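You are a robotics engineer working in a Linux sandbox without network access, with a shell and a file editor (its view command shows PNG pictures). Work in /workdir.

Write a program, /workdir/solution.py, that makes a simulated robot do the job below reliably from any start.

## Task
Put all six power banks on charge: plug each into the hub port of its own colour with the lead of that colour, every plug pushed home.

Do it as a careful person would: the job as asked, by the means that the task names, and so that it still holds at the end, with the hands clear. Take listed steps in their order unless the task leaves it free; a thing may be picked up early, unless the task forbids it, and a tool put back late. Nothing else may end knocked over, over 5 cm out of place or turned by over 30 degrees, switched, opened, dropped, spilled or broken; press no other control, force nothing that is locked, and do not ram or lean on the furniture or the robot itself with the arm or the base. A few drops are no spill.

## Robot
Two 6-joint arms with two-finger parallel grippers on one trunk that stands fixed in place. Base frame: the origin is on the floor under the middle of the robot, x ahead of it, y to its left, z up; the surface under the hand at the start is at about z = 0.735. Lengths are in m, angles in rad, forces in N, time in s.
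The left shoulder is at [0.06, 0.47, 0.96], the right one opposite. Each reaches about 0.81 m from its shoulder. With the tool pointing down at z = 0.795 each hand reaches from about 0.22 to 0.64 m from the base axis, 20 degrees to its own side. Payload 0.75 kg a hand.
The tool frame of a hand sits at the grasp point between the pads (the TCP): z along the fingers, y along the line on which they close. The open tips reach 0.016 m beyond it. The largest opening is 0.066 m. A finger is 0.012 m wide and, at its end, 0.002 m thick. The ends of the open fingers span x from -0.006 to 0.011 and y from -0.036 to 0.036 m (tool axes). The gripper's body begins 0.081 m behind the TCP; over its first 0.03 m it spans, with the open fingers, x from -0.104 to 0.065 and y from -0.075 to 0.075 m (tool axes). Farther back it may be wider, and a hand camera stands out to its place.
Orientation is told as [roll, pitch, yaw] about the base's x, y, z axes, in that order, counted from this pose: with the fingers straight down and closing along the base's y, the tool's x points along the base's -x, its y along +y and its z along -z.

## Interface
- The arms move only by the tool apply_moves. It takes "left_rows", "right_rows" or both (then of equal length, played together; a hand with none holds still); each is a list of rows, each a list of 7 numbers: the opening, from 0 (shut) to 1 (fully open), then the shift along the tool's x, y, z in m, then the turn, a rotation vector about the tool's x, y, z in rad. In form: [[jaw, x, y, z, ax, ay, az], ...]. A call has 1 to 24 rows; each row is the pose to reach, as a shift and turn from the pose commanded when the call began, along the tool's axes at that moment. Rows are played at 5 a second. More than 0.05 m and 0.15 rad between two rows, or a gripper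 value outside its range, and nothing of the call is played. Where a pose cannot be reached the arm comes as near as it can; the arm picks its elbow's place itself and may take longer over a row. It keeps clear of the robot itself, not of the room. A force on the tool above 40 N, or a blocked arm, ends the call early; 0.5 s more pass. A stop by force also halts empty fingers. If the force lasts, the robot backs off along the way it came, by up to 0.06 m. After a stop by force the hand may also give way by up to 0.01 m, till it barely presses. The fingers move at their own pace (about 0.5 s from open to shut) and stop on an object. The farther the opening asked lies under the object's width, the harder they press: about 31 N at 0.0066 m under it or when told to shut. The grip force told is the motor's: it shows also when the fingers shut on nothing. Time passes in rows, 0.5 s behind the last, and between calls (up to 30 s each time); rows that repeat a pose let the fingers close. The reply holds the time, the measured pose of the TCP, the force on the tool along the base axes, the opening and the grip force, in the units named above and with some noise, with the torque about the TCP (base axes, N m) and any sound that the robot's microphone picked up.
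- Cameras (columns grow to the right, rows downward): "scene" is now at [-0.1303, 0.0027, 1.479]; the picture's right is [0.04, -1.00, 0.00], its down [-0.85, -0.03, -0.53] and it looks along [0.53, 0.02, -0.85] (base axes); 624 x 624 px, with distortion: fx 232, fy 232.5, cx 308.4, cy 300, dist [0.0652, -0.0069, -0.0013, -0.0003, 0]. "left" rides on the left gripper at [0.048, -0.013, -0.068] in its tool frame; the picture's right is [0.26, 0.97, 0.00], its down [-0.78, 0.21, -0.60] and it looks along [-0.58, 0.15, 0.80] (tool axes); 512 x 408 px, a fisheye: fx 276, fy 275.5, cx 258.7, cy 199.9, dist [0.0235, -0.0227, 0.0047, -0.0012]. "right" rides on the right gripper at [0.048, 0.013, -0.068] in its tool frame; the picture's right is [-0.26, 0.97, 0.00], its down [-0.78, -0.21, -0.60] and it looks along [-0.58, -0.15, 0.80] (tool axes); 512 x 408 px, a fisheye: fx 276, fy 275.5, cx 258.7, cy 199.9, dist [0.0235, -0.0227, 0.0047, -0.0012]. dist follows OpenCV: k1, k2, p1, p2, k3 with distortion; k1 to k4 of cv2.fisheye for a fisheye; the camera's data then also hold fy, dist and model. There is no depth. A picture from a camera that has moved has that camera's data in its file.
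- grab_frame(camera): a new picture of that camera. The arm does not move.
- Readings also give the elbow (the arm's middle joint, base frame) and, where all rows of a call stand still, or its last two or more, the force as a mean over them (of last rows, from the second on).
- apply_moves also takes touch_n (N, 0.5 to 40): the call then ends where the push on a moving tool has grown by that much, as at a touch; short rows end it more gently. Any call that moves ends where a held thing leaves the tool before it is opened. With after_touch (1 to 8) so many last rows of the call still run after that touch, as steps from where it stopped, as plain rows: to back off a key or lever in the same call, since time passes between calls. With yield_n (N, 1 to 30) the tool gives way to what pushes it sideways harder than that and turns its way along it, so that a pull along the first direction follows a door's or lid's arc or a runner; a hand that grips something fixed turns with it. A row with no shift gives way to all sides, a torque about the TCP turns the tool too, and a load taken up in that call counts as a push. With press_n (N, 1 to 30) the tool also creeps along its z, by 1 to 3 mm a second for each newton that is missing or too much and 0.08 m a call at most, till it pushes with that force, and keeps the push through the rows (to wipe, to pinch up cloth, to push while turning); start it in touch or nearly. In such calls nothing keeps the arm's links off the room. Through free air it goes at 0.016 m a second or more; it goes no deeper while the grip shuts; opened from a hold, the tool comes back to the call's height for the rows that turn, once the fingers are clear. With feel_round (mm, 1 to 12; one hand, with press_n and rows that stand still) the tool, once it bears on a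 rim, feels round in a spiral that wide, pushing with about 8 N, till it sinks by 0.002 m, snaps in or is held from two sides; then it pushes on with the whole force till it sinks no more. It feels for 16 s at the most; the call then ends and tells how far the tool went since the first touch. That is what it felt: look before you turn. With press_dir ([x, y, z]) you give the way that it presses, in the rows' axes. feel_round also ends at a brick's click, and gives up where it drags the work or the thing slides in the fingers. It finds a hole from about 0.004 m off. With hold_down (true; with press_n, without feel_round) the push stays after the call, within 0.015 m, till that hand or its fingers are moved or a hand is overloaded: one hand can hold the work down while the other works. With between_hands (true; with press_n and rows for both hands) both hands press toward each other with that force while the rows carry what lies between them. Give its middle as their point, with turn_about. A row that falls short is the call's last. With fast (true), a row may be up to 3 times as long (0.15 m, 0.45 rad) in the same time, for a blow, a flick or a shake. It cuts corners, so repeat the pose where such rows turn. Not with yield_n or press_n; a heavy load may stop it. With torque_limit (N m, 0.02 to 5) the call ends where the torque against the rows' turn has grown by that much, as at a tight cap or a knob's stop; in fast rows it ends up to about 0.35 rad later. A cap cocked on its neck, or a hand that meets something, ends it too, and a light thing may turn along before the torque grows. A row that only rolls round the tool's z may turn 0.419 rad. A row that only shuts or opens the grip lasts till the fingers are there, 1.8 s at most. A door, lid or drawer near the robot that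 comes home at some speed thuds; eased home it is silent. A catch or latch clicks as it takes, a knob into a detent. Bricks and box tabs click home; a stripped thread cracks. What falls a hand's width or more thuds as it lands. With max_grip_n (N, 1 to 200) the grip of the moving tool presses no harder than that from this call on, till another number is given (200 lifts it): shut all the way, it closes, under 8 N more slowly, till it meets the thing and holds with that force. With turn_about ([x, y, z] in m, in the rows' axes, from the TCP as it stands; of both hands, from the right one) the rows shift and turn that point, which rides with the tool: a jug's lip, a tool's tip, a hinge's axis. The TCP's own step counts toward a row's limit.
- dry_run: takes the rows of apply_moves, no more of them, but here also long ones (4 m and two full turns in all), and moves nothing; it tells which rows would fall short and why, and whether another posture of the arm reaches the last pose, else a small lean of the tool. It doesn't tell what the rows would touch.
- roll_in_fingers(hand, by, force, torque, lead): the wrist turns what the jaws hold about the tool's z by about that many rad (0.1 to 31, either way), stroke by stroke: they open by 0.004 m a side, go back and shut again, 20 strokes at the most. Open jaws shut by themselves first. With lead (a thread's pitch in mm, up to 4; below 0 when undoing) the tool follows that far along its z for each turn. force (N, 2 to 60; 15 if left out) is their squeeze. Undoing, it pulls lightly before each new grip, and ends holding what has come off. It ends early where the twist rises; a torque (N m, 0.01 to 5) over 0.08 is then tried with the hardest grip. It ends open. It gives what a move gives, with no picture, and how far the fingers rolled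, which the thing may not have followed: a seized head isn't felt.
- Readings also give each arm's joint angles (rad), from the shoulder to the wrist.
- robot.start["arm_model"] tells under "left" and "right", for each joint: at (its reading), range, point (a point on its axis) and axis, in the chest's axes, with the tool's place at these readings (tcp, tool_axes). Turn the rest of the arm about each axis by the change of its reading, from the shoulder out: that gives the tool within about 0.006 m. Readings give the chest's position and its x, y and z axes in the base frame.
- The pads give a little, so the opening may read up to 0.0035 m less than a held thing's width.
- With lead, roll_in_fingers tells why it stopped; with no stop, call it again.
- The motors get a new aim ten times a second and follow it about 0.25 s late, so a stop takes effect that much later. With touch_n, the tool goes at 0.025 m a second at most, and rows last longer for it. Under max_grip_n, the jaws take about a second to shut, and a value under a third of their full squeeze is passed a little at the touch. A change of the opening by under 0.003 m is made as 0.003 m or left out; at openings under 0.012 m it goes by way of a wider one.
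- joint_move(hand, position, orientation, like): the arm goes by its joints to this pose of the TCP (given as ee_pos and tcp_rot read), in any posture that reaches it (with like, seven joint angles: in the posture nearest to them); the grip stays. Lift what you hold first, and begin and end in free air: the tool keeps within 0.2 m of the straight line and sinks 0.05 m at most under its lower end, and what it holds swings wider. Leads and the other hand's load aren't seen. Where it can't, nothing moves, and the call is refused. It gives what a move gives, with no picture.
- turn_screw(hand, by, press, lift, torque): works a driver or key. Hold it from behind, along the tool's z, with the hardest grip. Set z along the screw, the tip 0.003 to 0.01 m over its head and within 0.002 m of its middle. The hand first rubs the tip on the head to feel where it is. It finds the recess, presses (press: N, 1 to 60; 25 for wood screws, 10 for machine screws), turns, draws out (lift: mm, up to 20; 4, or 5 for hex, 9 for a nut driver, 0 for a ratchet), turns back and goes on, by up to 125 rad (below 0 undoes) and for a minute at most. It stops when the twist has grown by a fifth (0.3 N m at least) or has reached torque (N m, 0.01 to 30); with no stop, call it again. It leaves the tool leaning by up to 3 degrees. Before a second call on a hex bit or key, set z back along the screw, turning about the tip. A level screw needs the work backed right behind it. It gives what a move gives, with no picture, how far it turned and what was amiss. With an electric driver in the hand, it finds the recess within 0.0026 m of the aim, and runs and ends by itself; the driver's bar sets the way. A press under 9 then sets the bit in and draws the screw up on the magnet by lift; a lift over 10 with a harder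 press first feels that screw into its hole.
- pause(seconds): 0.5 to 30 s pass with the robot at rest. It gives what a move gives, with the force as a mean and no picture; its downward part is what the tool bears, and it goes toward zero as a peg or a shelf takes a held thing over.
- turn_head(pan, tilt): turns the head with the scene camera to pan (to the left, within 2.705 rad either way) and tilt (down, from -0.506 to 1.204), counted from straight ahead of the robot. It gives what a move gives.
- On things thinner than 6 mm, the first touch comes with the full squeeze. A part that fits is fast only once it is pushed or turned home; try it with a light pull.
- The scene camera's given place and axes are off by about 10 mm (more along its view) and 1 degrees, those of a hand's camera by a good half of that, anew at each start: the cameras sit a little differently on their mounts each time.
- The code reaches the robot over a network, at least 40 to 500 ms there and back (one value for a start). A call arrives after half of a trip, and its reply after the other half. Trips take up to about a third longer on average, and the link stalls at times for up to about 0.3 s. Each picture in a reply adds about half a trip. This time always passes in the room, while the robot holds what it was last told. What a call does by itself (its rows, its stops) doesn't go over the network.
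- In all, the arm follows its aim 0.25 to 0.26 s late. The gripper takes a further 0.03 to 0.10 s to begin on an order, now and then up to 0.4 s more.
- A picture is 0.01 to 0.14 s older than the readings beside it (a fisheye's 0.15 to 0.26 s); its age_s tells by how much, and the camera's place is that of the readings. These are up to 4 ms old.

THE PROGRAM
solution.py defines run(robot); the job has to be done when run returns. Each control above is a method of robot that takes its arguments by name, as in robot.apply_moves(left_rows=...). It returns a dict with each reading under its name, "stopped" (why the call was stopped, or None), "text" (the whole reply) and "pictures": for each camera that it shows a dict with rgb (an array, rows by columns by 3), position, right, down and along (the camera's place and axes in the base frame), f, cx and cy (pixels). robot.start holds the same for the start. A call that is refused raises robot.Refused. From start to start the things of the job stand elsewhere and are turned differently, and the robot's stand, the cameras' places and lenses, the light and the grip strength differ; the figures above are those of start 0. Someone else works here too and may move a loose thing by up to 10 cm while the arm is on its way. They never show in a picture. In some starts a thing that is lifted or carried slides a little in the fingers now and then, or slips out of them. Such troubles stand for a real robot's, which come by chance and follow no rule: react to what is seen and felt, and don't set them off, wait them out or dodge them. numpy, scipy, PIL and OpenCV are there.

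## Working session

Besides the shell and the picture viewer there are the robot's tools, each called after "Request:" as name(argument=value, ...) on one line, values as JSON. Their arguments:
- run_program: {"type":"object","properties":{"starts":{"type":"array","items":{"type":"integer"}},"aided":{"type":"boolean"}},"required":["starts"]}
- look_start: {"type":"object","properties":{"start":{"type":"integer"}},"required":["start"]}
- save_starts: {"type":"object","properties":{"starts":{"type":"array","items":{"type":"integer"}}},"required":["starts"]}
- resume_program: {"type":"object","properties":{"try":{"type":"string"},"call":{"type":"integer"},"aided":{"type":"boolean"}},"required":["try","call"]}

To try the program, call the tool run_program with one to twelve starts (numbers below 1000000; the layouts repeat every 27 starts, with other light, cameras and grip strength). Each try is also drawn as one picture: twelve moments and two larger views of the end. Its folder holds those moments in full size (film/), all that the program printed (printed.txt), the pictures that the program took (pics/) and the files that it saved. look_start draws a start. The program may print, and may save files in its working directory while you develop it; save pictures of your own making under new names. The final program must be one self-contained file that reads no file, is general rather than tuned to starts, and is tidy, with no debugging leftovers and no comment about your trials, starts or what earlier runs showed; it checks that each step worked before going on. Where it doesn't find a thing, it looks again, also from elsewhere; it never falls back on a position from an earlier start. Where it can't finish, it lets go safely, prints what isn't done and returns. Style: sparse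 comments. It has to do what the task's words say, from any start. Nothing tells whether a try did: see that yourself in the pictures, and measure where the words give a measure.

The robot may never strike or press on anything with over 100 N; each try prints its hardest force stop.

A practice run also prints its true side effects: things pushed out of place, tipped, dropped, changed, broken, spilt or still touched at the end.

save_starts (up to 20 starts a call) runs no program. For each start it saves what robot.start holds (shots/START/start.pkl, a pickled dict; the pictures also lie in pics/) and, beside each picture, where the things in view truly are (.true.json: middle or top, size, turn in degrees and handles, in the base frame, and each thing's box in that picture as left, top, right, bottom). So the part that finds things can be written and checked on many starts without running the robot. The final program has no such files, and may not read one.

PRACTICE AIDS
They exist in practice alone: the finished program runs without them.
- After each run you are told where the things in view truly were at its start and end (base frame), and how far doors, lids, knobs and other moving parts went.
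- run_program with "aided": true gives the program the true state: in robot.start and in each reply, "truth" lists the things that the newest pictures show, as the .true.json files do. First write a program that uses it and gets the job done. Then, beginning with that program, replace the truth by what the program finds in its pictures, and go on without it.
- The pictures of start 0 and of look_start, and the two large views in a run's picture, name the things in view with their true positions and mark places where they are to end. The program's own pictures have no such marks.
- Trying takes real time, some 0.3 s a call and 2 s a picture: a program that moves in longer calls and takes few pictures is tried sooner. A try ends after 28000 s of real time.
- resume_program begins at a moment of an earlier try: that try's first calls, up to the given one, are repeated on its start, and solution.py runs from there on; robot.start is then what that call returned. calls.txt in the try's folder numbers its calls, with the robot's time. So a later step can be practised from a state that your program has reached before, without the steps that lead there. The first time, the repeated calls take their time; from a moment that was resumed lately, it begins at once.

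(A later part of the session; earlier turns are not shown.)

```bash
cd /workdir; wc -l src/*.py; cat src/g_job.py
```

```text
   183 src/a_base.py
   137 src/b_fit.py
    64 src/b_hand.py
    98 src/c_station.py
   146 src/c_tplug.py
    83 src/c_ucord.py
   215 src/d_arm.py
    51 src/e_room.py
   320 src/f_plan.py
   904 src/g_job.py
     8 src/h_run.py
  2209 total


# ---------------------------------------------------------------- the job

KEYS = [(colour, kind) for colour in range(6) for kind in (WIDE, NARROW)]
FORCES = (1.5, 4, 7, 9.5, 12, 14, 16, 18, 20, 22)
HARDEST = 28
BRACE = 13
MOVES = 7
GUARD = 25
THREAD = 0.0003
TIP_OVER = 0.75
SLIPS = [(0, 0, 0), (0.004, 0, 0), (-0.004, 0, 0), (0, 0.003, 0), (0, -0.003, 0), (0, -0.006, 0), (0, 0, 0.2), (0, 0, -0.2), (0, 0, 0.45), (0, 0, -0.45)]
Sighting = namedtuple("Sighting", "pose rank crowd")


def plug_outline(pic, X, kind, pad=0.0, grow=0):
    half = BODY[kind] / 2 + pad
    return pic.outline(put(X, corners((-BODY[kind][0] - BOOT[0] - pad, -half[1], -half[2]), (BLADE[kind][0] + pad, half[1], half[2]))), grow)


def crowding(pic, key, X, back):
    """How much of the room that the fingers need is taken by cords or plugs."""
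    colour, kind = key
    x, half = -back * BODY[kind][0], girth(X, kind) / 2
    beside = lattice((x - 0.009, half + 0.001, -0.002), (x + 0.009, half + 0.011, -0.002), 0.001)
    uv = pic.pixels(put(righted(X), np.r_[beside, beside * (1, -1, 1)]))
    shown = pic.sees(uv) & ~pic.lookup(plug_outline(pic, X, kind, grow=2), uv)
    return float((pic.lookup(pic.maps, uv).max(0)[shown] > 0.5).sum() / max(shown.sum(), 100))


def level_hold(hold, kind):
    """The pads centre a plug and set it square; only its place between them and its pitch are free."""
    back = pose(-0.7 * BODY[kind][0] * EX)
    T = hold @ back
    ahead = T[:3, 0] * (1, 0, 1) / norm(T[[0, 2], 0])
    side = np.sign(T[1, 1]) * EY
    return pose(T[:3, 3] * (1, 0, 1), np.c_[ahead, side, np.cross(ahead, side)]) @ inv(back)


class Job:
    def __init__(self, robot):
        self.robot, self.arms = robot, [Arm(robot, "left"), Arm(robot, "right")]
        self.arms[0].other, self.arms[1].other = self.arms[::-1]
        self.station, self.edge, self.bank_shift = None, 0.28, np.zeros(6)
        self.gripped, self.grip_width = None, 0.0
        self.seen, self.fresh, self.guess, self.hint, self.lines, self.last = {}, set(), {}, {}, {}, None
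        self.offered, self.home, self.unsure = set(), set(), True
        self.tries, self.snags, self.fails, self.pushes, self.tugs, self.tips = (Counter() for _ in range(6))
        self.moves, self.misses, self.landings = Counter(), Counter(), Counter()

    def room(self, but=None):
        return Room(self.station, (self.home | self.offered) - {but}, self.edge)

    # ------------------------------------------------------------ getting about

    def rest_pose(self, arm):
        return upright((0.36, 0.5 * arm.side, 1.05))

    def travel(self, arm, goal, width, but=None):
        for other in self.arms:
            if other is not arm and norm(gap(other.tool, self.rest_pose(other))[:3]) > 0.05:
                self.go(other, self.rest_pose(other), FULL)
        self.go(arm, goal, width, but)

    def go(self, arm, goal, width, but=None):
        if arm.adrift:
            self.rise(arm)
        way = free_way(arm, goal, max(width, arm.width), self.room(but))
        if way is None:
            raise Snag("found no way for the hand")
        if arm.tool[2, 3] < TABLE + 0.11 and len(way) > 1:
            arm.move(way.pop(0), rest=0)
        arm.move(*way, jaw=width, step=0.04)

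    def recover(self):
        """Lets go of what is held, low over the table if it can, and brings the hands clear."""
        for arm in self.arms:
            arm.adrift |= bool(arm.tool[2, 3] < TABLE + 0.14)
            for step in (self.let_go, self.rise):
                try:
                    step(arm)
                except (Snag, self.robot.Refused):
                    pass

    def let_go(self, arm):
        if arm.jaw > 0:
            return
        try:
            over = put(inv(self.station), put(arm.tool, TIP * EZ))
            if arm.width > THREAD and (over[0] < -0.035 or abs(over[1]) > 0.22):
                arm.move(moved(arm.tool, min(0, 0.012 - over[2]) * EZ), step=0.01, touch_n=20)
        finally:
            arm.open_to(arm.width + 0.01)

    def back_off(self, arm):
        """Draws the fingers back along their length, or as nearly so as the robot's body allows."""
        ways = [arm.tool @ pose(-0.035 * EZ), moved(arm.tool, 0.035 * EZ), moved(arm.tool, (0.012, 0, 0.033))]
        arm.move(ways[np.maximum(arm.strain(ways), 0.85).argmin()], step=0.012)

    def rise(self, arm):
        if arm.tool[2, 3] < TABLE + 0.14:
            self.back_off(arm)
            arm.move(eased(arm, moved(arm.tool, 0.03 * EX * (body_gap(arm.tool[None])[0] < 0.02)), 0.15))
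        if arm.adrift:
            arm.swing(self.rest_pose(arm))

    # ------------------------------------------------------------ setting up

    def calibrate(self, arm):
        """Finds where the hand's camera sits, from pictures of the fingers."""
        for x, y, tilt in ((0.40, 0.40, 0), (0.40, 0.52, 0.2), (0.46, 0.46, 0.6)):
            arm.move(upright((x, y * arm.side, 0.96), 0, tilt))
            shots = []
            for width in (0.036, FULL):
                arm.open_to(width)
                shots.append((arm.look(), arm.width))
            fit = fit_mount(shots, inv(arm.read) @ shots[-1][0].told)
            log('mount', arm.hand, show(inv(fit.pose)), '%.2f' % fit.share)  #D
            if fit.share > 0.8:
                arm.mount = inv(fit.pose)
                return arm.move(self.rest_pose(arm))
        raise Snag("could not find the fingers in their camera's picture")

    def fit_station(self, pic, S, pivot, sigma, rough):
        start = station_search(pic, S, pivot, sigma)[0] if rough else None
        views = [(pic, pic.cam, lambda M: station_edges(M, self.bank_shift, self.home))]
        return Fit(views, S, pivot, sigma, (8, 5, 3, 2, 1.5), start=start, groups=15, grow=0.4, slack=[(1 + k, EY, 0.0008) for k in range(6)])

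    def sight_station(self, pic, rough):
        """The best fit of the station in a picture, from a pose that may be some centimetres off."""
        pivot, sigma, hidden, fits = pose(pic.cam[:3, 3]), np.r_[0.025, 0.025, 0.015, 0.06, 0.06, 0.07], pic.hidden, []
        for S in [rough] + [station_search(pic, rough, pivot, t * sigma, self.home)[0] for t in (1, 0.4)]:
            pic.hidden = hidden.copy()
            self.hide_plugs(pic, S, self.room().plugs, 0.003)
            fits += [self.fit_station(pic, S, pivot, 0.5 * sigma, searched) for searched in (False, True)]
        return max(fits, key=lambda fit: fit.merit)

    def find_station(self):
        """Finds the hub, and squares each arm's readings with it."""
        for arm in self.arms:
            if self.station is not None:
                self.go(arm, self.rest_pose(arm), FULL)
        scene = Picture(self.robot.grab_frame(camera="scene")["pictures"]["scene"])
        score, rough = station_from_afar(scene)
        if score < 0.4:
            raise Snag("did not find the hub")
        self.station, views = rough, []
        for arm in self.arms:
            for x, y, z in ((-0.03, 0.15, 0.13), (-0.06, 0.17, 0.16), (-0.08, 0.12, 0.13)):
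                self.travel(arm, eased(arm, upright(put(rough, (x, y * arm.side, z)), heading(rough), 0.5), 0), FULL)
                fit = self.sight_station(shot(arm, 'station'), rough)
                log('station', arm.hand, '%.2f %d' % (fit.share, fit.count), show(fit.pose), fit.slack * 1e3)  #D
                if fit.share > 0.75 - 0.01 * len(self.home) and fit.count > 70 - 2 * len(self.home):
                    break
            else:
                raise Snag("could not make out the hub's ports")
            self.bank_shift += fit.slack
            views.append((arm.read, inv(fit.pose) @ arm.tool))
        read, local = (np.array([view[k][:2, 3] for view in views]) for k in (0, 1))
        yaw = wrap(np.arctan2(*(read[0] - read[1])[::-1]) - np.arctan2(*(local[0] - local[1])[::-1]))
        self.station = flat(*(read.mean(0) - rot(yaw * EZ)[:2, :2] @ local.mean(0)), TABLE, yaw)
        for arm, (read, local) in zip(self.arms, views):
            T = self.station @ local
            arm.skew, arm.shift = T[:3, :3] @ read[:3, :3].T, T[:3, 3] - read[:3, 3]
        self.unsure = False
        log('S', show(self.station), [(a.shift * 1e3, rotvec(a.skew) / DEG) for a in self.arms])  #D

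    def find_edge(self):
        """The table's front edge is the last sharp rise in brightness on the way to the hub."""
        edges = []
        for y in self.station[1, 3] + np.array([0.08, -0.16]):
            pic, xs = self.view((0.25, y), 0.17, 'edge'), np.arange(0.16, self.station[0, 3] - 0.06, 0.002)
            light, seen = pic.from_above(pic.rgb[..., 2], xs, y + np.linspace(-0.05, 0.05, 41), TABLE)
            rises = np.where(seen[4:] & seen[:-4], (light[4:] + 8) / (light[:-4] + 8), np.nan)
            sharp = (rises > 1.25).sum(1) > np.maximum(0.5 * np.isfinite(rises).sum(1), 8)
            edges.append(xs[1:-3][sharp].max(initial=PLATFORM[1][0] + 0.02))
        self.edge = max(edges)
        log('EDGE', np.array(edges) * 1e3)  #D

    # ------------------------------------------------------------ finding plugs

    def hide_plugs(self, pic, S, keys, pad):
        for key in keys:
            pic.hidden |= plug_outline(pic, S @ port(key), key[1], pad)

    def hide_hub(self, pic):
        for box in HUB:
            pic.hidden |= pic.outline(put(self.station, corners(np.maximum(box[0], (-1, -1, 0.004)), box[1])))
        self.hide_plugs(pic, self.station, self.room().plugs, 0.004)

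    def anchor(self, pic):
        """Corrects a picture's camera pose by the hub, where enough of the hub is in view."""
        hidden = pic.hidden.copy()
        self.hide_plugs(pic, self.station, self.room().plugs, 0.002)
        if pic.sees(pic.pixels(put(self.station, PORT_EDGES[:, :3]))).sum() > 40:
            fit = self.fit_station(pic, self.station, pose(pic.cam[:3, 3]), np.repeat((0.007, 0.03), 3), True)
            if fit.share > 0.7 and fit.count > 50:
                pic.cam = self.station @ inv(fit.pose) @ pic.cam
                SHOTS[-1]['cam'] = pic.cam  #D
        pic.hidden = hidden

    def view(self, spot, height, tag):
        """A picture of a place on the table, from above."""
        options = [(arm, upright((spot[0] - height * np.tan(tilt) + shift, spot[1], TABLE + height), 0, tilt))
                   for tilt, shift in ((0, 0), (-0.25, 0.02), (0.25, -0.01), (0.5, -0.02)) for arm in self.arms]
        costs = [max(arm.strain([T])[0], 0.6) + 0.01 * k + 0.05 * (arm.tool[2, 3] > 1) + (clearance([T], FULL, self.room())[0] < 0.015)
                 for k, (arm, T) in enumerate(options)]
        arm, T = options[np.argmin(costs)]
        self.travel(arm, eased(arm, T, 0), FULL)
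        pic = shot(arm, tag)
        self.anchor(pic)
        return pic

    def glance(self, spot, height, colours):
        """Looks at a place and notes the loose plugs of these colours."""
        pic = self.view(spot, height, 'glance')
        self.hide_hub(pic)
        for colour in colours:
            kinds = [kind for kind in (WIDE, NARROW) if (colour, kind) not in self.room().plugs]
            for at in thick_spots(pic, colour, np.add(spot[:2], (0.04, 0)), 0.2) if kinds else ():
                (score, X), kind = max(((plug_guess(pic, colour, kind, at), kind) for kind in kinds), key=lambda guess: guess[0][0])
                key, rank = (colour, kind), score - norm(X[:3, 3] - pic.cam[:3, 3])
                log('   saw', name(key), '%.2f' % score, X[:2, 3] * 1e3, '%.0f' % (heading(X) / DEG))  #D
                self.hint[colour] = max(self.hint.get(colour, (-1,)), (rank, *at))
                if score > 0.55 and (key not in self.fresh or rank > self.seen[key].rank or rank > 0.55 and norm(X[:2, 3] - self.guess[key]) > 0.035):
                    self.seen[key] = Sighting(X, rank, min(crowding(pic, key, X, back) for back in (0.45, 0.7)))
                    self.guess[key] = X[:2, 3]
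                    self.fresh.add(key)
        return pic

    def viewpoints(self):
        y, near = self.station[1, 3], max(self.edge + 0.08, 0.31)
        side = [(near, 0.2), (near, 0.42), (near + 0.14, 0.45), (near + 0.28, 0.46), (near + 0.28, 0.3), (near + 0.14, 0.28)]
        return [np.array([x, y + sign * dy]) for sign in (1, -1) for x, dy in side] + [np.array([near, y])]

    def clear_view(self, key):
        return key in self.fresh and self.seen[key].rank > 0.5

    def survey(self):
        for spot in self.viewpoints():
            colours = {key[0] for key in KEYS if key not in self.home and not self.clear_view(key)}
            own = {colour for colour in colours if (colour < 3) == (spot[1] > self.station[1, 3])}
            if own:
                self.glance(spot, 0.17, own)

    def locate(self, keys):
        """Looks for a lead's loose plugs where the first of them should be, and then all over the table."""
        key = keys[0]
        self.fresh -= set(keys)
        self.hint.pop(key[0], None)
        guess = self.guess.get(key, put(self.station, (0, 0.3 if key[0] < 3 else -0.3, 0))[:2])
        spots = sorted(self.viewpoints(), key=lambda spot: norm(spot - guess))
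        if len(keys) == 1:
            spots = [spot for spot in spots if norm(spot - (self.station @ port(mate(key)))[:2, 3]) < CORD + 0.05]
        spots, done = [guess - (0.025, 0)] + spots, []
        while spots and not self.clear_view(key) and (len(done) < 4 or not self.fresh & set(keys)):
            rank, *at = self.hint.get(key[0], (0, 0, 0))
            closer = [at + np.array(shift) for shift in ((-0.015, 0), (-0.04, 0.035), (-0.04, -0.035)) if rank > 0.15]
            closer = [spot for spot in closer if all(norm(spot - other) > 0.025 for other in done)]
            done.append(closer[0] if closer else spots.pop(0))
            self.glance(done[-1], 0.14 if closer or len(done) == 1 else 0.17, {key[0]})
        for key in set(keys) - self.fresh:
            self.seen.pop(key, None)

    # ------------------------------------------------------------ choosing the next step

    def loose(self, colour):
        """A lead's plugs that aren't home, the left one first, so that the other stays on the side that is still free."""
        def cost(key):
            if key not in self.seen:
                return 1
            here, there = (put(inv(self.station) @ self.seen.get(k, self.seen[key]).pose, -0.02 * EX) for k in (key, mate(key)))
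            return 0.25 * (here[1] < there[1]) + 0.1 * self.fails[key] + 0.07 * self.tips[key] * on_side(self.seen[key].pose)
        return sorted((key for key in KEYS if key[0] == colour and key not in self.home), key=cost)

    def queue(self):
        """The unfinished leads from left to right; one that gives much trouble waits till the others are done."""
< truncated lines 292-626 >
...rit > fit.merit + 8 else fit
        log('  seat', self.portinfo, 'p %d %.2f' % (fit.count, fit.share), show(inv(P) @ fit.pose))  #D
        return fit, inv(P) @ fit.pose

    def follow_hub(self, S, key):
        """Shifts the station's pose toward a new sight of it; small differences are mostly the arm's own error."""
        old, new = self.station @ port(key), S @ port(key)
        T = between(old, new, np.interp(norm(gap(old, new)[:2]), (0.005, 0.015), (0.25, 0.85)))
        self.station = flat(*T[:2, 3], TABLE + port(key)[2, 3], heading(T)) @ inv(port(key))

    def sight(self, arm, key, hold, S, tag, rough=False):
        """The plug's pose in the hand, the station's pose and the port's, all from one picture."""
        self.check_grip(arm, key)
        pic = shot(arm, tag, 1)
        hold = self.fit_hold(pic, arm, key, hold)
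        pic.hidden |= plug_outline(pic, arm.tool @ hold, key[1], grow=1)
        S, P = self.fit_port(pic, key, S, rough)
        log('  %-5s' % tag, self.holdinfo, self.portinfo, 'hold', hold[:3, 3] * 1e3, '%.1f' % (np.arctan2(hold[2, 0], -hold[0, 0]) / DEG), 'tip', show(inv(P) @ arm.tool @ hold @ pose(BLADE[key[1]][0] * EX)))  #D
        return hold, S, P

    def stroke(self, arm, aim, axis):
        """Backs off and comes up to a commanded pose in one even move, so that the joints' friction repeats."""
        back = moved(aim, -STAND_OFF * axis)
        arm.play(steps(arm.aim, back, 0.01, 0.05) + [back] + steps(back, aim, 0.004, 1) + [aim])

    def line_up(self, arm, key, hold, S, P, offset):
        """Brings the tip of the blade into the mouth of the port, bearing only lightly on the rim if it meets that."""
        tip = pose(BLADE[key[1]][0] * EX)
        wanted = lambda depth: P @ pose(np.r_[depth, offset]) @ inv(hold @ tip)
        lead = lambda: (arm.aim - arm.read)[:3, 3] @ P[:3, 0]
        arm.move(wanted(-0.006), step=0.004)
        free = lead()
        for k in range(9):
            hold, S, P = self.sight(arm, key, hold, S, 'al%d' % k)
            miss = untwist(inv(P @ pose(np.r_[0, offset])) @ arm.tool @ hold @ tip)
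            if abs(miss[1:3]).max() < 0.0007 + 0.0001 * k and miss[0] > -0.0015 and norm(miss[3:]) < 0.05 + 0.003 * k:
                return hold, S, P
            change = gap(arm.tool, wanted(0.0005 if k else -0.0005)) * (0.7 if k else 1)
            if lead() > free + 0.0025:
                change[:3] -= max(0, change[:3] @ P[:3, 0] + lead() - free - 0.004) * P[:3, 0]
            self.stroke(arm, pose(arm.aim[:3, 3] + change[:3], rot(change[3:]) @ arm.aim[:3, :3]), P[:3, 0])
        raise Snag(f"could not line up the {name(key)}")

    def push(self, arm, key, P, depth):
        """Pushes straight in, harder while nothing gives and the plug doesn't buckle; tells whether it snapped home."""
        axis, start, lag, snaps = P[:3, 0], arm.read, arm.lag, arm.snaps
        stage, gone, risen = 0, 0.0, 0.0
        while stage < len(FORCES) and arm.snaps == snaps and depth + gone < BLADE[key[1]][0] + 0.006 and -0.003 < risen < 0.0018:
            if FORCES[stage] > 10 and depth + gone < 0.002 or -arm.force @ axis > HARDEST:
                break
            arm.lean(moved(start, (gone + 0.0005) * axis), FORCES[stage] * axis, lag)
            shift = put(arm.read, 0.013 * EZ) - put(start, 0.013 * EZ)
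            log('   push %.1f' % FORCES[stage], shift @ P[:3, :3] * 1e3, 'F', arm.force @ P[:3, :3], *txt(arm))  #D
            stage += shift @ axis - gone < 0.0012
            gone, risen = shift @ axis, shift[2]
        arm.lean(moved(start, gone * axis), -axis, lag)
        self.pushes[key] += stage == len(FORCES)
        return arm.snaps > snaps

    def press_home(self, arm, key, hold, S, P):
        """Pushes till the plug snaps in, three times at most; tells whether it is in far enough to be let go."""
        blade, snaps = BLADE[key[1]][0], arm.snaps
        depth = (inv(P) @ arm.tool @ hold)[0, 3] + blade
        try:
            for _ in range(3):
                if self.push(arm, key, P, depth):
                    break
                hold, S, P = self.sight(arm, key, hold, S, 'end', True)
                miss = untwist(inv(P) @ arm.tool @ hold @ pose(blade * EX))
                if miss[0] < 0.0011 or abs(miss[1]) > (0.0014 if miss[0] < 0.0035 else 0.003) or abs(miss[2]) > 0.003:
                    return False
                if norm(miss[3:]) > 0.06:
                    self.straighten(arm, key, hold, P)
                depth = max(miss[0], 0.0025)
            else:
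                if depth < 0.6 * blade:
                    return False
        except Turned:
            raise
        except Snag as trouble:
            print(trouble)
            self.pushes[key] += arm.adrift
        self.pushes[key] += 2 * (arm.snaps > snaps)
        return True

    def straighten(self, arm, key, hold, P):
        """Sets a plug that stands in its port square with it."""
        out = (inv(P) @ arm.tool @ hold)[0, 3]
        arm.move(P @ pose(out * EX) @ inv(hold), step=0.004)

    def bear_down(self, arm, colour, spot):
        """Presses on a bank with both fingertips; tells whether they stay on it."""
        self.go(arm, moved(spot, 0.04 * EZ), 0.04)
        spot = moved(spot, bank_offset(shot(arm, 'brace'), self.station, colour))
        arm.move(moved(spot, 0.015 * EZ), moved(spot, 0.005 * EZ), jaw=0.012, step=0.008)
        lag = arm.lag
        arm.lean(arm.as_read(spot), -4 * EZ, lag)
        arm.lean(arm.read, -BRACE * EZ, lag)
        log('  brace', arm.hand, show(inv(self.station) @ spot @ pose(TIP * EZ)), gap(spot, arm.tool)[:3] * 1e3, arm.force)  #D
        return arm.tool[2, 3] > spot[2, 3] - 0.008

    @contextmanager
    def braced(self, worker, key):
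        """Holds the hub down with the other hand where a push toward one of its ends would slide it round."""
        arm = self.arms[worker is self.arms[0]]
        plan = plan_brace(arm, key, self.station) if abs(port(key)[1, 3]) > MIDDLE_PORTS else None
        lift = lambda: arm.move(moved(arm.tool, 0.045 * EZ), step=0.008)
        try:
            for _ in range(2) if plan else ():
                if self.bear_down(arm, *plan):
                    break
                lift()
            yield
        finally:
            if plan and arm.tool[2, 3] < plan[1][2, 3] + 0.02:
                lift()

    def dock(self, arm, key, hold):
        """Puts a held plug into its port and lets go; if it won't enter, it is laid back at its berth."""
        S = self.station
        self.pushes[key] = 0
        try:
            hold, S, P = self.sight(arm, key, hold, S, 'entry', True)
            self.offered.add(key)
            arm.move(stand_off(key, S) @ inv(hold), step=0.012)
            with self.braced(arm, key):
                hold, S, P = self.sight(arm, key, hold, S, 'down', True)
                for offset in ((0, 0), (0, 0), (0, 0.0012), (0, -0.0012)):
                    hold, S, P = self.line_up(arm, key, hold, S, P, np.array(offset))
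                    if self.press_home(arm, key, hold, S, P):
                        return self.release(arm)
                    arm.move(stand_off(key, S) @ inv(hold), step=0.004)
            raise Snag(f"the {name(key)} did not go in")
        except Snag:
            if arm.jaw == 0 and arm.width > 0.005:
                X = S @ flat(-0.036, berth(key[0])[1] + 0.028 * (1 - 2 * key[1]), BODY[key[1]][2] / 2, 0)
                way = [stand_off(key, S), S @ port(key) @ pose(-(0.036 + port(key)[0, 3]) * EX), moved(X, 0.02 * EZ)]
                arm.move(*(T @ inv(hold) for T in way), step=0.008)
                self.lay_down(arm, key, hold, X)
            raise

    def redock(self, key, X):
        """Takes a plug that stands part of the way in its port, and pushes it home."""
        log('AGAIN', name(key))  #D
        plan = self.port_plan(key)
        X = self.confirmed(key, self.fit_seated(self.approach(key, plan, X), key)[0])
        arm, hold = plan.arm, self.pick(key, plan, X)
        try:
            with self.braced(arm, key):
                hold, S, P = self.sight(arm, key, hold, self.station, 'again', True)
                self.straighten(arm, key, hold, P)
                self.press_home(arm, key, *self.sight(arm, key, hold, S, 'again'))
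        finally:
            self.release(arm)
        self.inspect(key, arm)

    def port_plan(self, key):
        options = [(dock_effort(arm, key, usual_hold(key[1], tilt), self.room(key)) + (tilt - 0.45) ** 2, arm, tilt) for arm in self.arms for tilt in TILTS]
        cost, arm, tilt = min(options, key=lambda option: option[0])
        return Plan(cost, arm, tilt, False, None, True)

    def inspect(self, key, arm=None):
        """Looks at a port and notes whether its plug is home; tells the plug's pose if it is only part of the way in."""
        plan, X, pushed = self.port_plan(key), None, self.pushes[key] >= 2
        for view in ([None] if arm else []) + [(0.075 - 0.03 * key[1], 0), (0.04, 0.012), (0.04, -0.012), (0.02, 0)]:
            if view:
                arm, at = plan.arm, self.station @ port(key) @ pose(view[1] * EY)
                self.travel(arm, moved(grip_pose(at, key[1], plan.tilt), view[0] * EZ), 0.04, key)
            else:
                arm.open_to(0.04)
            fit, off = self.fit_seated(shot(arm, 'seat'), key)
            if fit.share > 0.55 and fit.count > 12:
                if pushed and off[0, 3] > -0.002 and norm(rotvec(off)) < 0.09:
                    self.home.add(key)
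                    self.offered.discard(key)
                    return None
                X, pushed = fit.pose, pushed and X is None
                if not pushed:
                    break
        self.home.discard(key)
        (self.offered.discard if X is None else self.offered.add)(key)
        self.guess[key] = put(self.station, (-0.05, port(key)[1, 3], 0))[:2]
        self.pushes[key] = min(self.pushes[key], 1)
        return X

    # ------------------------------------------------------------ the whole

    def bring(self, key, plan, again=False):
        """Takes a plug from the table to its port, or to a place on the way."""
        log('PLAN', name(key), 'cost %.2f' % plan.cost, plan.arm.hand, plan.tilt, plan.turned, 'dock' if plan.docks else show(inv(self.station) @ plan.goal), 'from', show(inv(self.station) @ self.seen[key].pose))  #D
        self.last = key
        self.fails[key] += not again
        before = self.seen[key].pose
        pic = self.approach(key, plan, before)
        self.hide_plugs(pic, self.station, self.room().plugs, 0.004)
        X = self.confirmed(key, refind_plug(pic, key, before))
        if on_side(X) != on_side(before):
            self.seen[key] = self.seen[key]._replace(pose=X)
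            plan = None if again else self.plan(key)
            if plan is None:
                raise Snag(f"found no grip on the {name(key)} as it lies")
            return self.bring(key, plan, True)
        back = min((0.7, 0.55, 0.4, 0.82), key=lambda back: crowding(pic, key, X, back) + 0.03 * abs(back - 0.7))
        hold = self.pick(key, plan, X, back)
        self.tips[key] += on_side(X)
        self.carry(key, plan, hold)
        self.fails[key] = 0
        if plan.docks:
            self.dock(plan.arm, key, hold)
            self.inspect(key, plan.arm)
        else:
            self.lay_down(plan.arm, key, hold, plan.goal)

    def begin(self, colour):
        """Clears a loose lead's lane, brings the lead to its berth, or from there plugs in its first end; tells whether it found a way."""
        view = self.study(colour, lambda: self.berthed(colour))
        for other in self.in_lane(colour):
            log('NOTE', COLOURS[other], 'is in the lane of', COLOURS[colour])  #D
            if self.shift(other, *self.study(other)):
                return True
        key = self.loose(colour)[0]
        direct = self.neat(colour) and self.fails[key] < 2 and plan_direct(self.arms, key, self.seen[key].pose, self.room())
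        if direct and self.berthed(colour):
            self.bring(key, direct)
            return True
        arrived = any(self.off_berth(colour, self.seen[end].pose) < 0.12 for end in self.fresh & {key, mate(key)})
        if arrived and self.landings[colour] > 1 + (self.tips[key] + self.tips[mate(key)]) // 2:
            return False
        log('   lies', *[show(inv(self.station) @ self.seen[k].pose) + ' %.2f' % self.seen[k].crowd for k in self.loose(colour) if k in self.fresh])  #D
        return self.shift(colour, *view, direct)

    def step(self, colour):
        """Brings a lead a step nearer to being plugged in."""
        if self.unsure:
            self.find_station()
        for key in ((colour, WIDE), (colour, NARROW)):
            doubt = self.fails[mate(key)] if key in self.home else key in self.pushes and key not in self.seen
            X = self.inspect(key) if doubt or key in self.offered else None
            if X is not None:
                self.last = key
                return self.redock(key, X)
        if colour in self.unplugged() and self.moves[colour] < MOVES and self.begin(colour):
            return
        if self.loose(colour):
            self.locate(self.loose(colour))
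            keys = self.loose(colour)
            for key in keys:
                plan = self.plan(key) if key in self.fresh and self.fails[key] % 3 < 2 else None
                if plan:
                    return self.bring(key, plan)
            self.last = keys[self.tries[colour] % len(keys)]
            self.fails[self.last] += 1
            self.tug(self.last)

    def attempt(self, action, *args):
        try:
            action(*args)
            return True
        except (Snag, self.robot.Refused) as trouble:
            print(f"{trouble}; trying again")
            self.recover()
            return False

    def set_up(self):
        for arm in self.arms:
            arm.move(self.rest_pose(arm))
        for arm in self.arms:
            if arm.mount is None:
                self.calibrate(arm)
        self.find_station()
        self.find_edge()
        self.survey()

    def work(self):
        if not any(self.attempt(self.set_up) for _ in range(3)):
            return
        while self.queue():
            while self.queue():
                colour = self.queue()[0]
                self.tries[colour] += 1
                done = self.attempt(self.step, colour)
                self.snags[colour] = 0 if done else self.snags[colour] + 1
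                if done: log('HOME' if self.last in self.home else 'STEP', name(self.last), CALLS[0])  #D
                if sum(self.tries.values()) > len(self.home) + LIMIT[0]: return  #D
            for key in sorted(self.home):
                any(self.attempt(self.inspect, key) for _ in range(2))
            log('CHECKED', len(self.home), CALLS[0])  #D

    def finish(self):
        self.recover()
        for arm in self.arms:
            self.attempt(self.go, arm, self.rest_pose(arm), FULL)
```

```bash
cd /workdir; sed -n 286,470p src/g_job.py
```

```text
    def footprint(self, colour):
        """Points on the table where a lead lies."""
        keys, plugs = [(colour, WIDE), (colour, NARROW)], self.room().plugs
        if plugs >= set(keys):
            return put(self.station, lattice((-0.13, PORT_Y[colour] - 0.06, 0), (0, PORT_Y[colour] + 0.01, 0), 0.015))
        poses = [self.station @ port(key) if key in plugs else self.seen[key].pose for key in keys if key in plugs or key in self.seen]
        length = 0.04 if colour in self.lines else HAIRPIN
        return np.vstack([put(X, np.outer(np.arange(0.01, -length, -0.01), EX)) for X in poses] + [self.lines.get(colour, np.zeros((0, 3)))])

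    def taken(self, colour):
        return np.vstack([np.full((1, 3), 9.0)] + [self.footprint(other) for other in range(6) if other != colour])

    def movable(self):
        return [colour for colour in self.unplugged() if self.moves[colour] < MOVES - 3]

    def comes_near(self, colour, line):
        """Whether a lead may touch this line; one that hasn't been found may lie anywhere."""
        points = self.footprint(colour)
        return not len(points) or KDTree(line).query(points)[0].min() < (0.02 if colour in self.lines else 0.05)

    def in_lane(self, colour):
        """The other loose leads that lie where this one is to go."""
        gaps = {other: box_gap(put(inv(self.station), self.footprint(other)) * (1, 1, 0), *lane(colour)) for other in self.movable()}
        return [other for other in gaps if other != colour and (gaps[other] < 0.002).any()]

    def neat(self, colour):
        """Whether both plugs of a lead lie flat, side by side and free, and not to the left of their berth."""
        keys = self.loose(colour)
        if not self.fresh >= set(keys):
            return False
        left, right = (inv(self.station) @ self.seen[key].pose for key in keys)
        flat_out = all(abs(heading(X)) < 1.45 and not on_side(X) for X in (left, right)) and (inv(right) @ left)[1, 3] > 0.02
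        return flat_out and left[1, 3] < berth(colour)[1] + 0.06 and all(self.seen[key].crowd < 0.08 for key in keys)

    def off_berth(self, colour, X):
        return norm((inv(self.station) @ X)[:2, 3] - berth(colour))

    def berthed(self, colour):
        return self.neat(colour) and self.off_berth(colour, self.seen[self.loose(colour)[0]].pose) < 0.07

    def plan(self, key):
        """A plug on its side is tipped over as it is put down, each time the other way round if both ways are open."""
        X, room, taken = self.seen[key].pose, self.room(), self.taken(key[0])
        if mate(key) in self.seen and mate(key) not in room.plugs:
            taken = np.r_[taken, put(self.seen[mate(key)].pose, PLUG_POINTS)]
        relay = lambda roll: plan_relay(self.arms, key, X, room, taken, roll)
        if on_side(X):
            roll = TIP_OVER * (-1) ** self.tips[key]
            return relay(roll) or relay(-roll)
        direct = plan_direct(self.arms, key, X, room)
        if direct and direct.cost < 1.2:
            return direct
        other = relay(0)
        return other if other and (not direct or other.cost + 0.3 < direct.cost) else direct

    # ------------------------------------------------------------ taking and carrying

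    def approach(self, key, plan, X):
        """Brings the open hand near a plug and takes a picture."""
        grip, width = grip_pose(X, key[1], plan.tilt, plan.turned), girth(X, key[1]) + SPARE
        width = 0.04 if clearance([moved(grip, 0.012 * EZ)], 0.04, self.room(key))[0] > 0.008 else width
        self.travel(plan.arm, hover(grip), width, key)
        return shot(plan.arm, 'mid')

    def confirmed(self, key, fit):
        log(' mid %.2f %d' % (fit.share, fit.count), show(fit.pose))  #D
        if fit.share < 0.55 or fit.count < 20:
            raise Snag(f"the {name(key)} is not where it was")
        return fit.pose

    def pick(self, key, plan, X, back=0.7):
        """Takes a plug that the hand is near, and tells its pose in the tool's axes."""
        arm, kind, width, edgewise = plan.arm, key[1], girth(X, key[1]), on_side(X)
        above = lambda height: moved(grip_pose(X, kind, plan.tilt, plan.turned, back), height * EZ)
        arm.move(above(0.024), above(0.012))
        pic = shot(arm, 'near')
        fit = fit_plug(pic, key, X, (0.003, 0.003, 0.003, 0.04, 0.05, 0.04), [X, nudged(pic, key, X)])
        log(' near %.2f %d' % (fit.share, fit.count), show(fit.pose), back)  #D
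        if fit.share < 0.5 or on_side(fit.pose) != edgewise:
            raise Snag(f"lost sight of the {name(key)}")
        X = fit.pose
        arm.settle(above(0.01), 0.0015, 0.008, jaw=width + SPARE)
        arm.settle(above(0), 0.001, 0.007, step=0.005)
        log(' down', gap(above(0), arm.tool)[:3] * 1e3, arm.force)  #D
        pic = shot(arm, 'open')
        fit = fit_plug(pic, key, X, (0.0012, 0.001, 0.001, 0.02, 0.02, 0.02))
        if fit.share < 0.55:
            fit = fit_plug(pic, key, nudged(pic, key, X), (0.002, 0.001, 0.0015, 0.02, 0.02, 0.04))
        hold = inv(arm.tool) @ righted(fit.pose if fit.share > 0.55 else X)
        arm.open_to(0)
        log(' open %.2f %d' % (fit.share, fit.count), show(hold), 'width', arm.width, arm.grip)  #D
        if not -0.003 < arm.width - width < -0.0002:
            raise Snag(f"missed the {name(key)}")
        self.gripped, self.grip_width = level_hold(hold, kind), arm.width
        return self.gripped

    def check_grip(self, arm, key):
        if arm.width < self.grip_width - 0.0025:
            self.guess[key] = arm.tool[:2, 3]
            raise Snag(f"the {name(key)} slipped out of the fingers")

    def carry(self, key, plan, hold):
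        arm, loose = plan.arm, mate(key) not in self.home
        start = arm.tool @ hold
        way = carry_way(arm, key, hold, start, plan.goal, self.room()) or [moved(arm.tool, 0.012 * EZ)] + plan.way[1:]
        try:
            arm.move(*way[:-1], step=0.015, touch_n=GUARD)
        finally:
            self.guess[key] = arm.tool[:2, 3]
            self.lines.pop(key[0], None)
            if loose:
                self.guess[mate(key)] = towed(self.guess.get(mate(key), start[:2, 3]), [T @ hold for T in way[:-1]], key[1])
        self.check_grip(arm, key)
        log(' carried', arm.force, arm.width)  #D

    def lay_down(self, arm, key, hold, X):
        arm.settle(moved(X @ inv(hold), 0.003 * EZ), 0.002, step=0.012)
        self.offered.discard(key)
        self.release(arm)
        self.guess[key] = X[:2, 3]

    def release(self, arm):
        arm.open_to(arm.width + 0.011)
        self.back_off(arm)

    def take_cord(self, arm, colour, stretch, grip):
        """Grips a stretch of cord; tells by how much it lay off its expected place."""
        self.travel(arm, moved(grip, 0.03 * EZ), 0.03)
        pic, grid = shot(arm, 'hover'), np.array([(a, b, 0) for a, b in product(np.linspace(-0.025, 0.025, 51), repeat=2)])
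        shown = pic.lookup(cv2.GaussianBlur(cv2.dilate(pic.maps[colour], np.ones((3, 3))), (0, 0), 2), pic.pixels(stretch + grid[:, None])).mean(1)
        k = (shown - 5 * np.linalg.norm(grid, axis=1)).argmax()
        if shown[k] < 0.4:
            raise Snag(f"the {COLOURS[colour]} cord is not where it was")
        # A leaning hand keeps the cord by its lower finger; the upper one would pass over it.
        grip = moved(grip, grid[k] + grip[:3, 1] * (1, 1, 0) * np.clip(0.016 * grip[2, 1], -0.004, 0.004))
        arm.settle(moved(grip, 0.02 * EZ), 0.002, 0.01, jaw=CORD_JAW)
        arm.move(moved(grip, (0.007 + abs(grip[2, 1]) * CORD_JAW / 2) * EZ), step=0.005)
        for depth, width in ((0.012, 0.016), (0.003, 0.008), (0.003, 0)):
            arm.sink(depth)
            arm.open_to(width)
        log('  tug shift %.0f,%.0f %.2f width %.1f' % (*grid[k, :2] * 1e3, shown[k], arm.width * 1e3), gap(grip, arm.tool)[:3] * 1e3, arm.force)  #D
        arm.move(moved(arm.tool, 0.006 * EZ))
        if not THREAD < arm.width < 0.0045:
            raise Snag(f"missed the {COLOURS[colour]} cord")
        return grid[k]

    def study(self, colour, enough=lambda: False):
        """Looks at a loose lead as a whole; gives the picture and the line of its cord."""
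        keys, best = [(colour, WIDE), (colour, NARROW)], (None, ())
        for shift in ((-0.02, 0), (-0.05, 0.04), (-0.05, -0.04)):
            if not self.seen.keys() & keys:
                self.locate(keys)
            if not self.seen.keys() & keys:
                raise Snag(f"did not find the {COLOURS[colour]} lead")
            spot = self.footprint(colour).mean(0)[:2] + shift
            self.fresh -= set(keys)
            self.lines.pop(colour, None)
            pic = self.glance(spot, 0.17, self.unplugged())
            plugs = [(self.seen[key].pose, key[1]) for key in keys if key in self.fresh]
            if not plugs:
                self.locate(keys)
                continue
            line, whole = lead_line(pic, colour, plugs, self.edge)
            log('  line', COLOURS[colour], len(line), whole)  #D
            SHOTS[-1]['line'] = line  #D
            if whole:
                self.lines[colour] = line
            if whole or enough():
                return pic, line
            best = max(best, (pic, line), key=lambda view: len(view[1]))
        return best

    def shift(self, colour, pic, line, direct=None, waiting=()):
        """Moves a loose lead toward its berth, or first a lead that lies on it; tells whether it found a way.

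        direct: a plan for plugging it in from where it lies, for the case that it can't be laid any nearer.
        """
        if len(line) < middle(line) + 5:
            return False
        others = [other for other in self.movable() if other not in (colour, *waiting)]
        top = lying_on(pic, colour, line, [other for other in others if self.comes_near(other, line)])
        if top is not None: log('NOTE', COLOURS[top], 'lies on', COLOURS[colour])  #D
        if top is not None and self.shift(top, *self.study(top), None, (colour, *waiting)):
            return True
        before = self.queue()[:self.queue().index(colour)] if colour in self.queue() else self.queue()
```

```bash
cd /workdir; sed -n 470,635p src/g_job.py; cat src/h_run.py
```

```text
        before = self.queue()[:self.queue().index(colour)] if colour in self.queue() else self.queue()
        taken = np.vstack([self.taken(colour)] + [put(self.station, lattice(*lane(other), 0.015)) for other in before])
        crowd = cord_crowding([pic], line) + np.random.default_rng(sum(self.tries.values())).random(len(line)) * min(0.1 * self.misses[colour], 0.3)
        ferries = top is None and self.misses[colour] % 3 < 2
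        plan = ferries and plan_ferry(self.arms, line, crowd, *places(self.arms, colour, self.room(), taken), self.room())
        key = self.loose(colour)[0]
        if direct and self.off_berth(colour, self.seen[key].pose) < (self.off_berth(colour, plan[3]) + 0.06 if plan else 0.2):
            self.bring(key, direct)
            return True
        pull = plan or self.plan_pull(colour, line[middle(line)])
        if pull:
            self.moves[colour] += 1
            self.misses[colour] += 1
            self.ferry(colour, line, *plan) if plan else self.bring(*pull)
            self.misses[colour] = 0
        return bool(pull)

    def plan_pull(self, colour, bend):
        """The plug by which to pull a lead a little way, and the plan for it."""
        poses = {key: self.seen[key].pose for key in self.loose(colour) if key in self.fresh}
        plans = [(key, plan_draw(self.arms, key, X, poses.get(mate(key), X), bend, self.room(), self.taken(colour))) for key, X in poses.items()]
        plans = [(key, plan) for key, plan in plans if plan and not on_side(poses[key]) and self.seen[key].crowd < 0.15]
        for key, plan in plans: log('NOTE draw', name(key), '%.2f %.2f' % (plan.cost, self.seen[key].crowd), (plan.goal - poses[key])[:2, 3] * 1e3, 'bend', bend * 1e3)  #D
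        return min(plans, key=lambda pull: pull[1].cost + 10 * self.seen[pull[0]].crowd + self.fails[pull[0]], default=None)

    def ferry(self, colour, line, arm, i, way, spot):
        log('FERRY', COLOURS[colour], arm.hand, i, (inv(self.station) @ spot)[:2, 3] * 1e3, '%.0f' % (heading(inv(self.station) @ spot) / DEG))  #D
        self.take_cord(arm, colour, line[i - 8:i + 9], way[0])
        self.lines.pop(colour, None)
        freed = moved(arm.tool, gap(*way[:2])[:3])
        arm.move(freed, moved(freed, 0.1 * EZ), step=0.015, touch_n=GUARD)
        log('  lifted', gap(*way[:2])[:3] * 1e3, arm.force)  #D
        arm.move(*way[2:4], step=0.02, rest=3)
        arm.move(*way[4:], step=0.01)
        slipped = arm.width < THREAD
        self.release(arm)
        self.last = (colour, WIDE)  #D
        for key, y in (((colour, WIDE), 0.028), ((colour, NARROW), -0.028)):
            self.seen[key], self.guess[key], self.fails[key] = Sighting(spot @ pose(y * EY), 0, 0), put(spot, y * EY)[:2], 0
            self.fresh.discard(key)
        if slipped:
            raise Snag(f"the {COLOURS[colour]} lead slipped out of the fingers")
        self.landings[colour] += self.off_berth(colour, spot) < 0.05

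    def find_cord(self, key):
        """Pictures of a lead, its cord's line from this plug's end on, and how many points at the start are only guessed."""
        colour, kind = key
        from_mate = mate(key) in self.home and (key not in self.fresh or self.tugs[key] % 2)
        if from_mate:
            X = self.station @ port(mate(key))
            starts, ways = [boot_end(X, 1 - kind)], [-X[:3, 0]]
            front = put(self.station, (-0.06, port(mate(key))[1, 3], 0))[:2]
            spot = front + np.clip((self.guess.get(key, front) - front) / 2, -0.05, 0.05)
        elif key in self.fresh:
            X = self.seen[key].pose
            starts, ways, spot = [boot_end(X, kind)], [-X[:3, 0]], put(X, -0.08 * EX)[:2]
        elif colour in self.hint:
            spot = np.array(self.hint[colour][1:])
            ways = [rot(a * EZ)[0] for a in np.arange(24) * 15 * DEG]
            starts = [np.r_[spot, CORD_Z] + 0.015 * way for way in ways]
        else:
            raise Snag(f"did not find the {name(key)}")
        spot = spot + np.random.default_rng(self.tugs[key]).uniform(-0.01, 0.01, 2) * min(self.tugs[key] - 1, 3)
        pics = [self.view(spot + shift, 0.17, 'cord') for shift in ((-0.02, 0.055), (0.02, 0), (-0.02, -0.055), (-0.06, 0))]
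        line = follow_cord(pics, colour, starts, ways, CORD if from_mate else 0.7 * CORD, self.edge)
        log('  cord', 'from mate' * from_mate, len(line), put(inv(self.station), line[::5]).round(3).tolist())  #D
        if len(line) < (32 if from_mate and self.tugs[key] < 4 else 8):
            raise Snag(f"could not follow the {COLOURS[colour]} cord")
        if not from_mate:
            return pics, line, 0
        guessed = round(CORD / LINK) + 1 - len(line)
        return pics, np.r_[line, line[-1] + np.outer(np.arange(1, guessed + 1), (line[-1] - line[-4]) * (1, 1, 0) / 3)][::-1], guessed

    def tug(self, key):
        """Draws a plug that can't be gripped out into the open, by its cord."""
        self.tugs[key] += 1
        pics, line, guessed = self.find_cord(key)
        crowd = cord_crowding(pics, line) + np.random.default_rng(self.tugs[key]).random(len(line)) * min(0.3 * (self.tugs[key] - 1), 1)
        crowd[:guessed + 1] = np.inf
        plan = plan_tug(self.arms, key, line, self.room(), self.taken(key[0]), crowd)
        if plan is None:
            raise Snag(f"found no grip on the {COLOURS[key[0]]} cord")
        arm, i, way = plan
        log('TUG', name(key), arm.hand, i, show(inv(self.station) @ way[0]), 'by', (way[-1] - way[0])[:3, 3] * 1e3)  #D
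        shift = self.take_cord(arm, key[0], line[max(i - 3, 0):i + 4], way[0])
        way = [moved(T, shift) for T in way]
        arm.move(*way[1:], step=0.006, touch_n=GUARD)
        shot(arm, 'tugged')  #D
        self.release(arm)
        self.guess[key] = line[0, :2] + (way[-1] - way[0])[:2, 3]
        self.fails[key] = 0

    # ------------------------------------------------------------ plugging in

    def fit_hold(self, pic, arm, key, hold):
        """The plug's pose between the pads; where it doesn't fit well, a wider search shows whether it has slid."""
        X, last, hidden = arm.tool @ self.gripped, arm.tool @ hold, pic.hidden
        pic.hidden = finger_shadow(pic, arm.mount, arm.width, 0, (np.sign(arm.mount[1, 3]),))
        fit = kept = fit_plug(pic, key, X, (0.0012, 0.0003, 0.0012, 0.01, 0.05, 0.01), [last])
        if kept.share < 0.72:
            pivot = last @ pose(-0.7 * BODY[key[1]][0] * EX)
            starts = [pivot @ twist((x, 0, z, 0, pitch, 0)) @ inv(pivot) @ last for x, z, pitch in SLIPS]
            slid = fit_plug(pic, key, X, (0.004, 0.0003, 0.003, 0.01, 0.2, 0.01), starts)
            if slid.merit > kept.merit + 6:
                fit, self.gripped = slid, level_hold(inv(arm.tool) @ slid.pose, key[1])
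        pic.hidden = hidden
        self.holdinfo = 'p %d %.2f%s' % (fit.count, fit.share, ' SLID(%.2f)' % kept.share * (fit is not kept))  #D
        if fit.share < 0.38:
            raise Turned(f"the {name(key)} has turned in the fingers")
        return inv(arm.tool) @ fit.pose if fit.share > 0.45 else hold

    def fit_port(self, pic, key, S, rough):
        """The station's pose and the port's; a pose that was seen just before stands where the hand hides too much."""
        self.hide_plugs(pic, S, self.room(key).plugs, 0.002)
        sigma, fits = np.repeat((0.008, 0.015) if rough else (0.003, 0.006), 3), []
        for spread, searched in ((1, False), (1, True), (2.5, True)):
            fits.append(self.fit_station(pic, S, S @ port(key), spread * sigma, searched))
            fit = max(fits, key=lambda fit: fit.merit)
            if fit.share > 0.7 and (searched or not rough):
                break
        self.portinfo = 's %d %.2f' % (fit.count, fit.share)  #D
        shift = self.bank_shift
        if fit.share > 0.5 and fit.count >= np.interp(fit.share, (0.6, 0.9), (24, 14 if rough else 8)):
            S, shift = fit.pose, shift + fit.slack
        elif rough:
            self.unsure = True
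            log(self.portinfo)  #D
            raise Snag("could not make out the port")
        else: self.portinfo += ' WEAK'  #D
        return S, S @ port(key) @ pose(shift[key[0]] * (key[1] == NARROW) * EY)

    def fit_seated(self, pic, key):
        """The fit of a plug in its port, and its pose in the port's axes."""
        hidden = pic.hidden.copy()
        self.hide_plugs(pic, self.station, [key], 0.003)
        S, P = self.fit_port(pic, key, self.station, True)
        self.follow_hub(S, key)
        others = cv2.erode((np.delete(pic.maps, [key[0], WHITE], 0).max(0) > 0.5).astype(np.uint8), np.ones((3, 3)))
        pic.hidden = hidden | (cv2.dilate(others, np.ones((7, 7))) > 0)
        fit = fit_plug(pic, key, P, (0.005, 0.0005, 0.0005, 0.02, 0.04, 0.03), [P @ pose(-t * EX) for t in (0, 0.003, 0.006)], True)
        if fit.share < 0.75:
            starts = [P @ twist((-0.004, 0, 0, 0, pitch, yaw)) for pitch in (-0.25, -0.1, 0.1) for yaw in (-0.24, -0.12, 0, 0.12, 0.24)]
            askew = fit_plug(pic, key, P, (0.005, 0.001, 0.001, 0.05, 0.12, 0.15), starts, True)
            fit = askew if askew.merit > fit.merit + 8 else fit
        log('  seat', self.portinfo, 'p %d %.2f' % (fit.count, fit.share), show(inv(P) @ fit.pose))  #D
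        return fit, inv(P) @ fit.pose

    def follow_hub(self, S, key):
        """Shifts the station's pose toward a new sight of it; small differences are mostly the arm's own error."""
        old, new = self.station @ port(key), S @ port(key)
        T = between(old, new, np.interp(norm(gap(old, new)[:2]), (0.005, 0.015), (0.25, 0.85)))
        self.station = flat(*T[:2, 3], TABLE + port(key)[2, 3], heading(T)) @ inv(port(key))

    def sight(self, arm, key, hold, S, tag, rough=False):
        """The plug's pose in the hand, the station's pose and the port's, all from one picture."""
        self.check_grip(arm, key)
        pic = shot(arm, tag, 1)
        hold = self.fit_hold(pic, arm, key, hold)
        pic.hidden |= plug_outline(pic, arm.tool @ hold, key[1], grow=1)
        S, P = self.fit_port(pic, key, S, rough)
        log('  %-5s' % tag, self.holdinfo, self.portinfo, 'hold', hold[:3, 3] * 1e3, '%.1f' % (np.arctan2(hold[2, 0], -hold[0, 0]) / DEG), 'tip', show(inv(P) @ arm.tool @ hold @ pose(BLADE[key[1]][0] * EX)))  #D
        return hold, S, P

    def stroke(self, arm, aim, axis):
        """Backs off and comes up to a commanded pose in one even move, so that the joints' friction repeats."""
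        back = moved(aim, -STAND_OFF * axis)


def run(robot):
    job = Job(robot)
    job.work()
    job.finish()
    missing = [name(key) for key in KEYS if key not in job.home]
    print("Not plugged in: " + ", ".join(missing) if missing else "All six power banks are on charge.")
```

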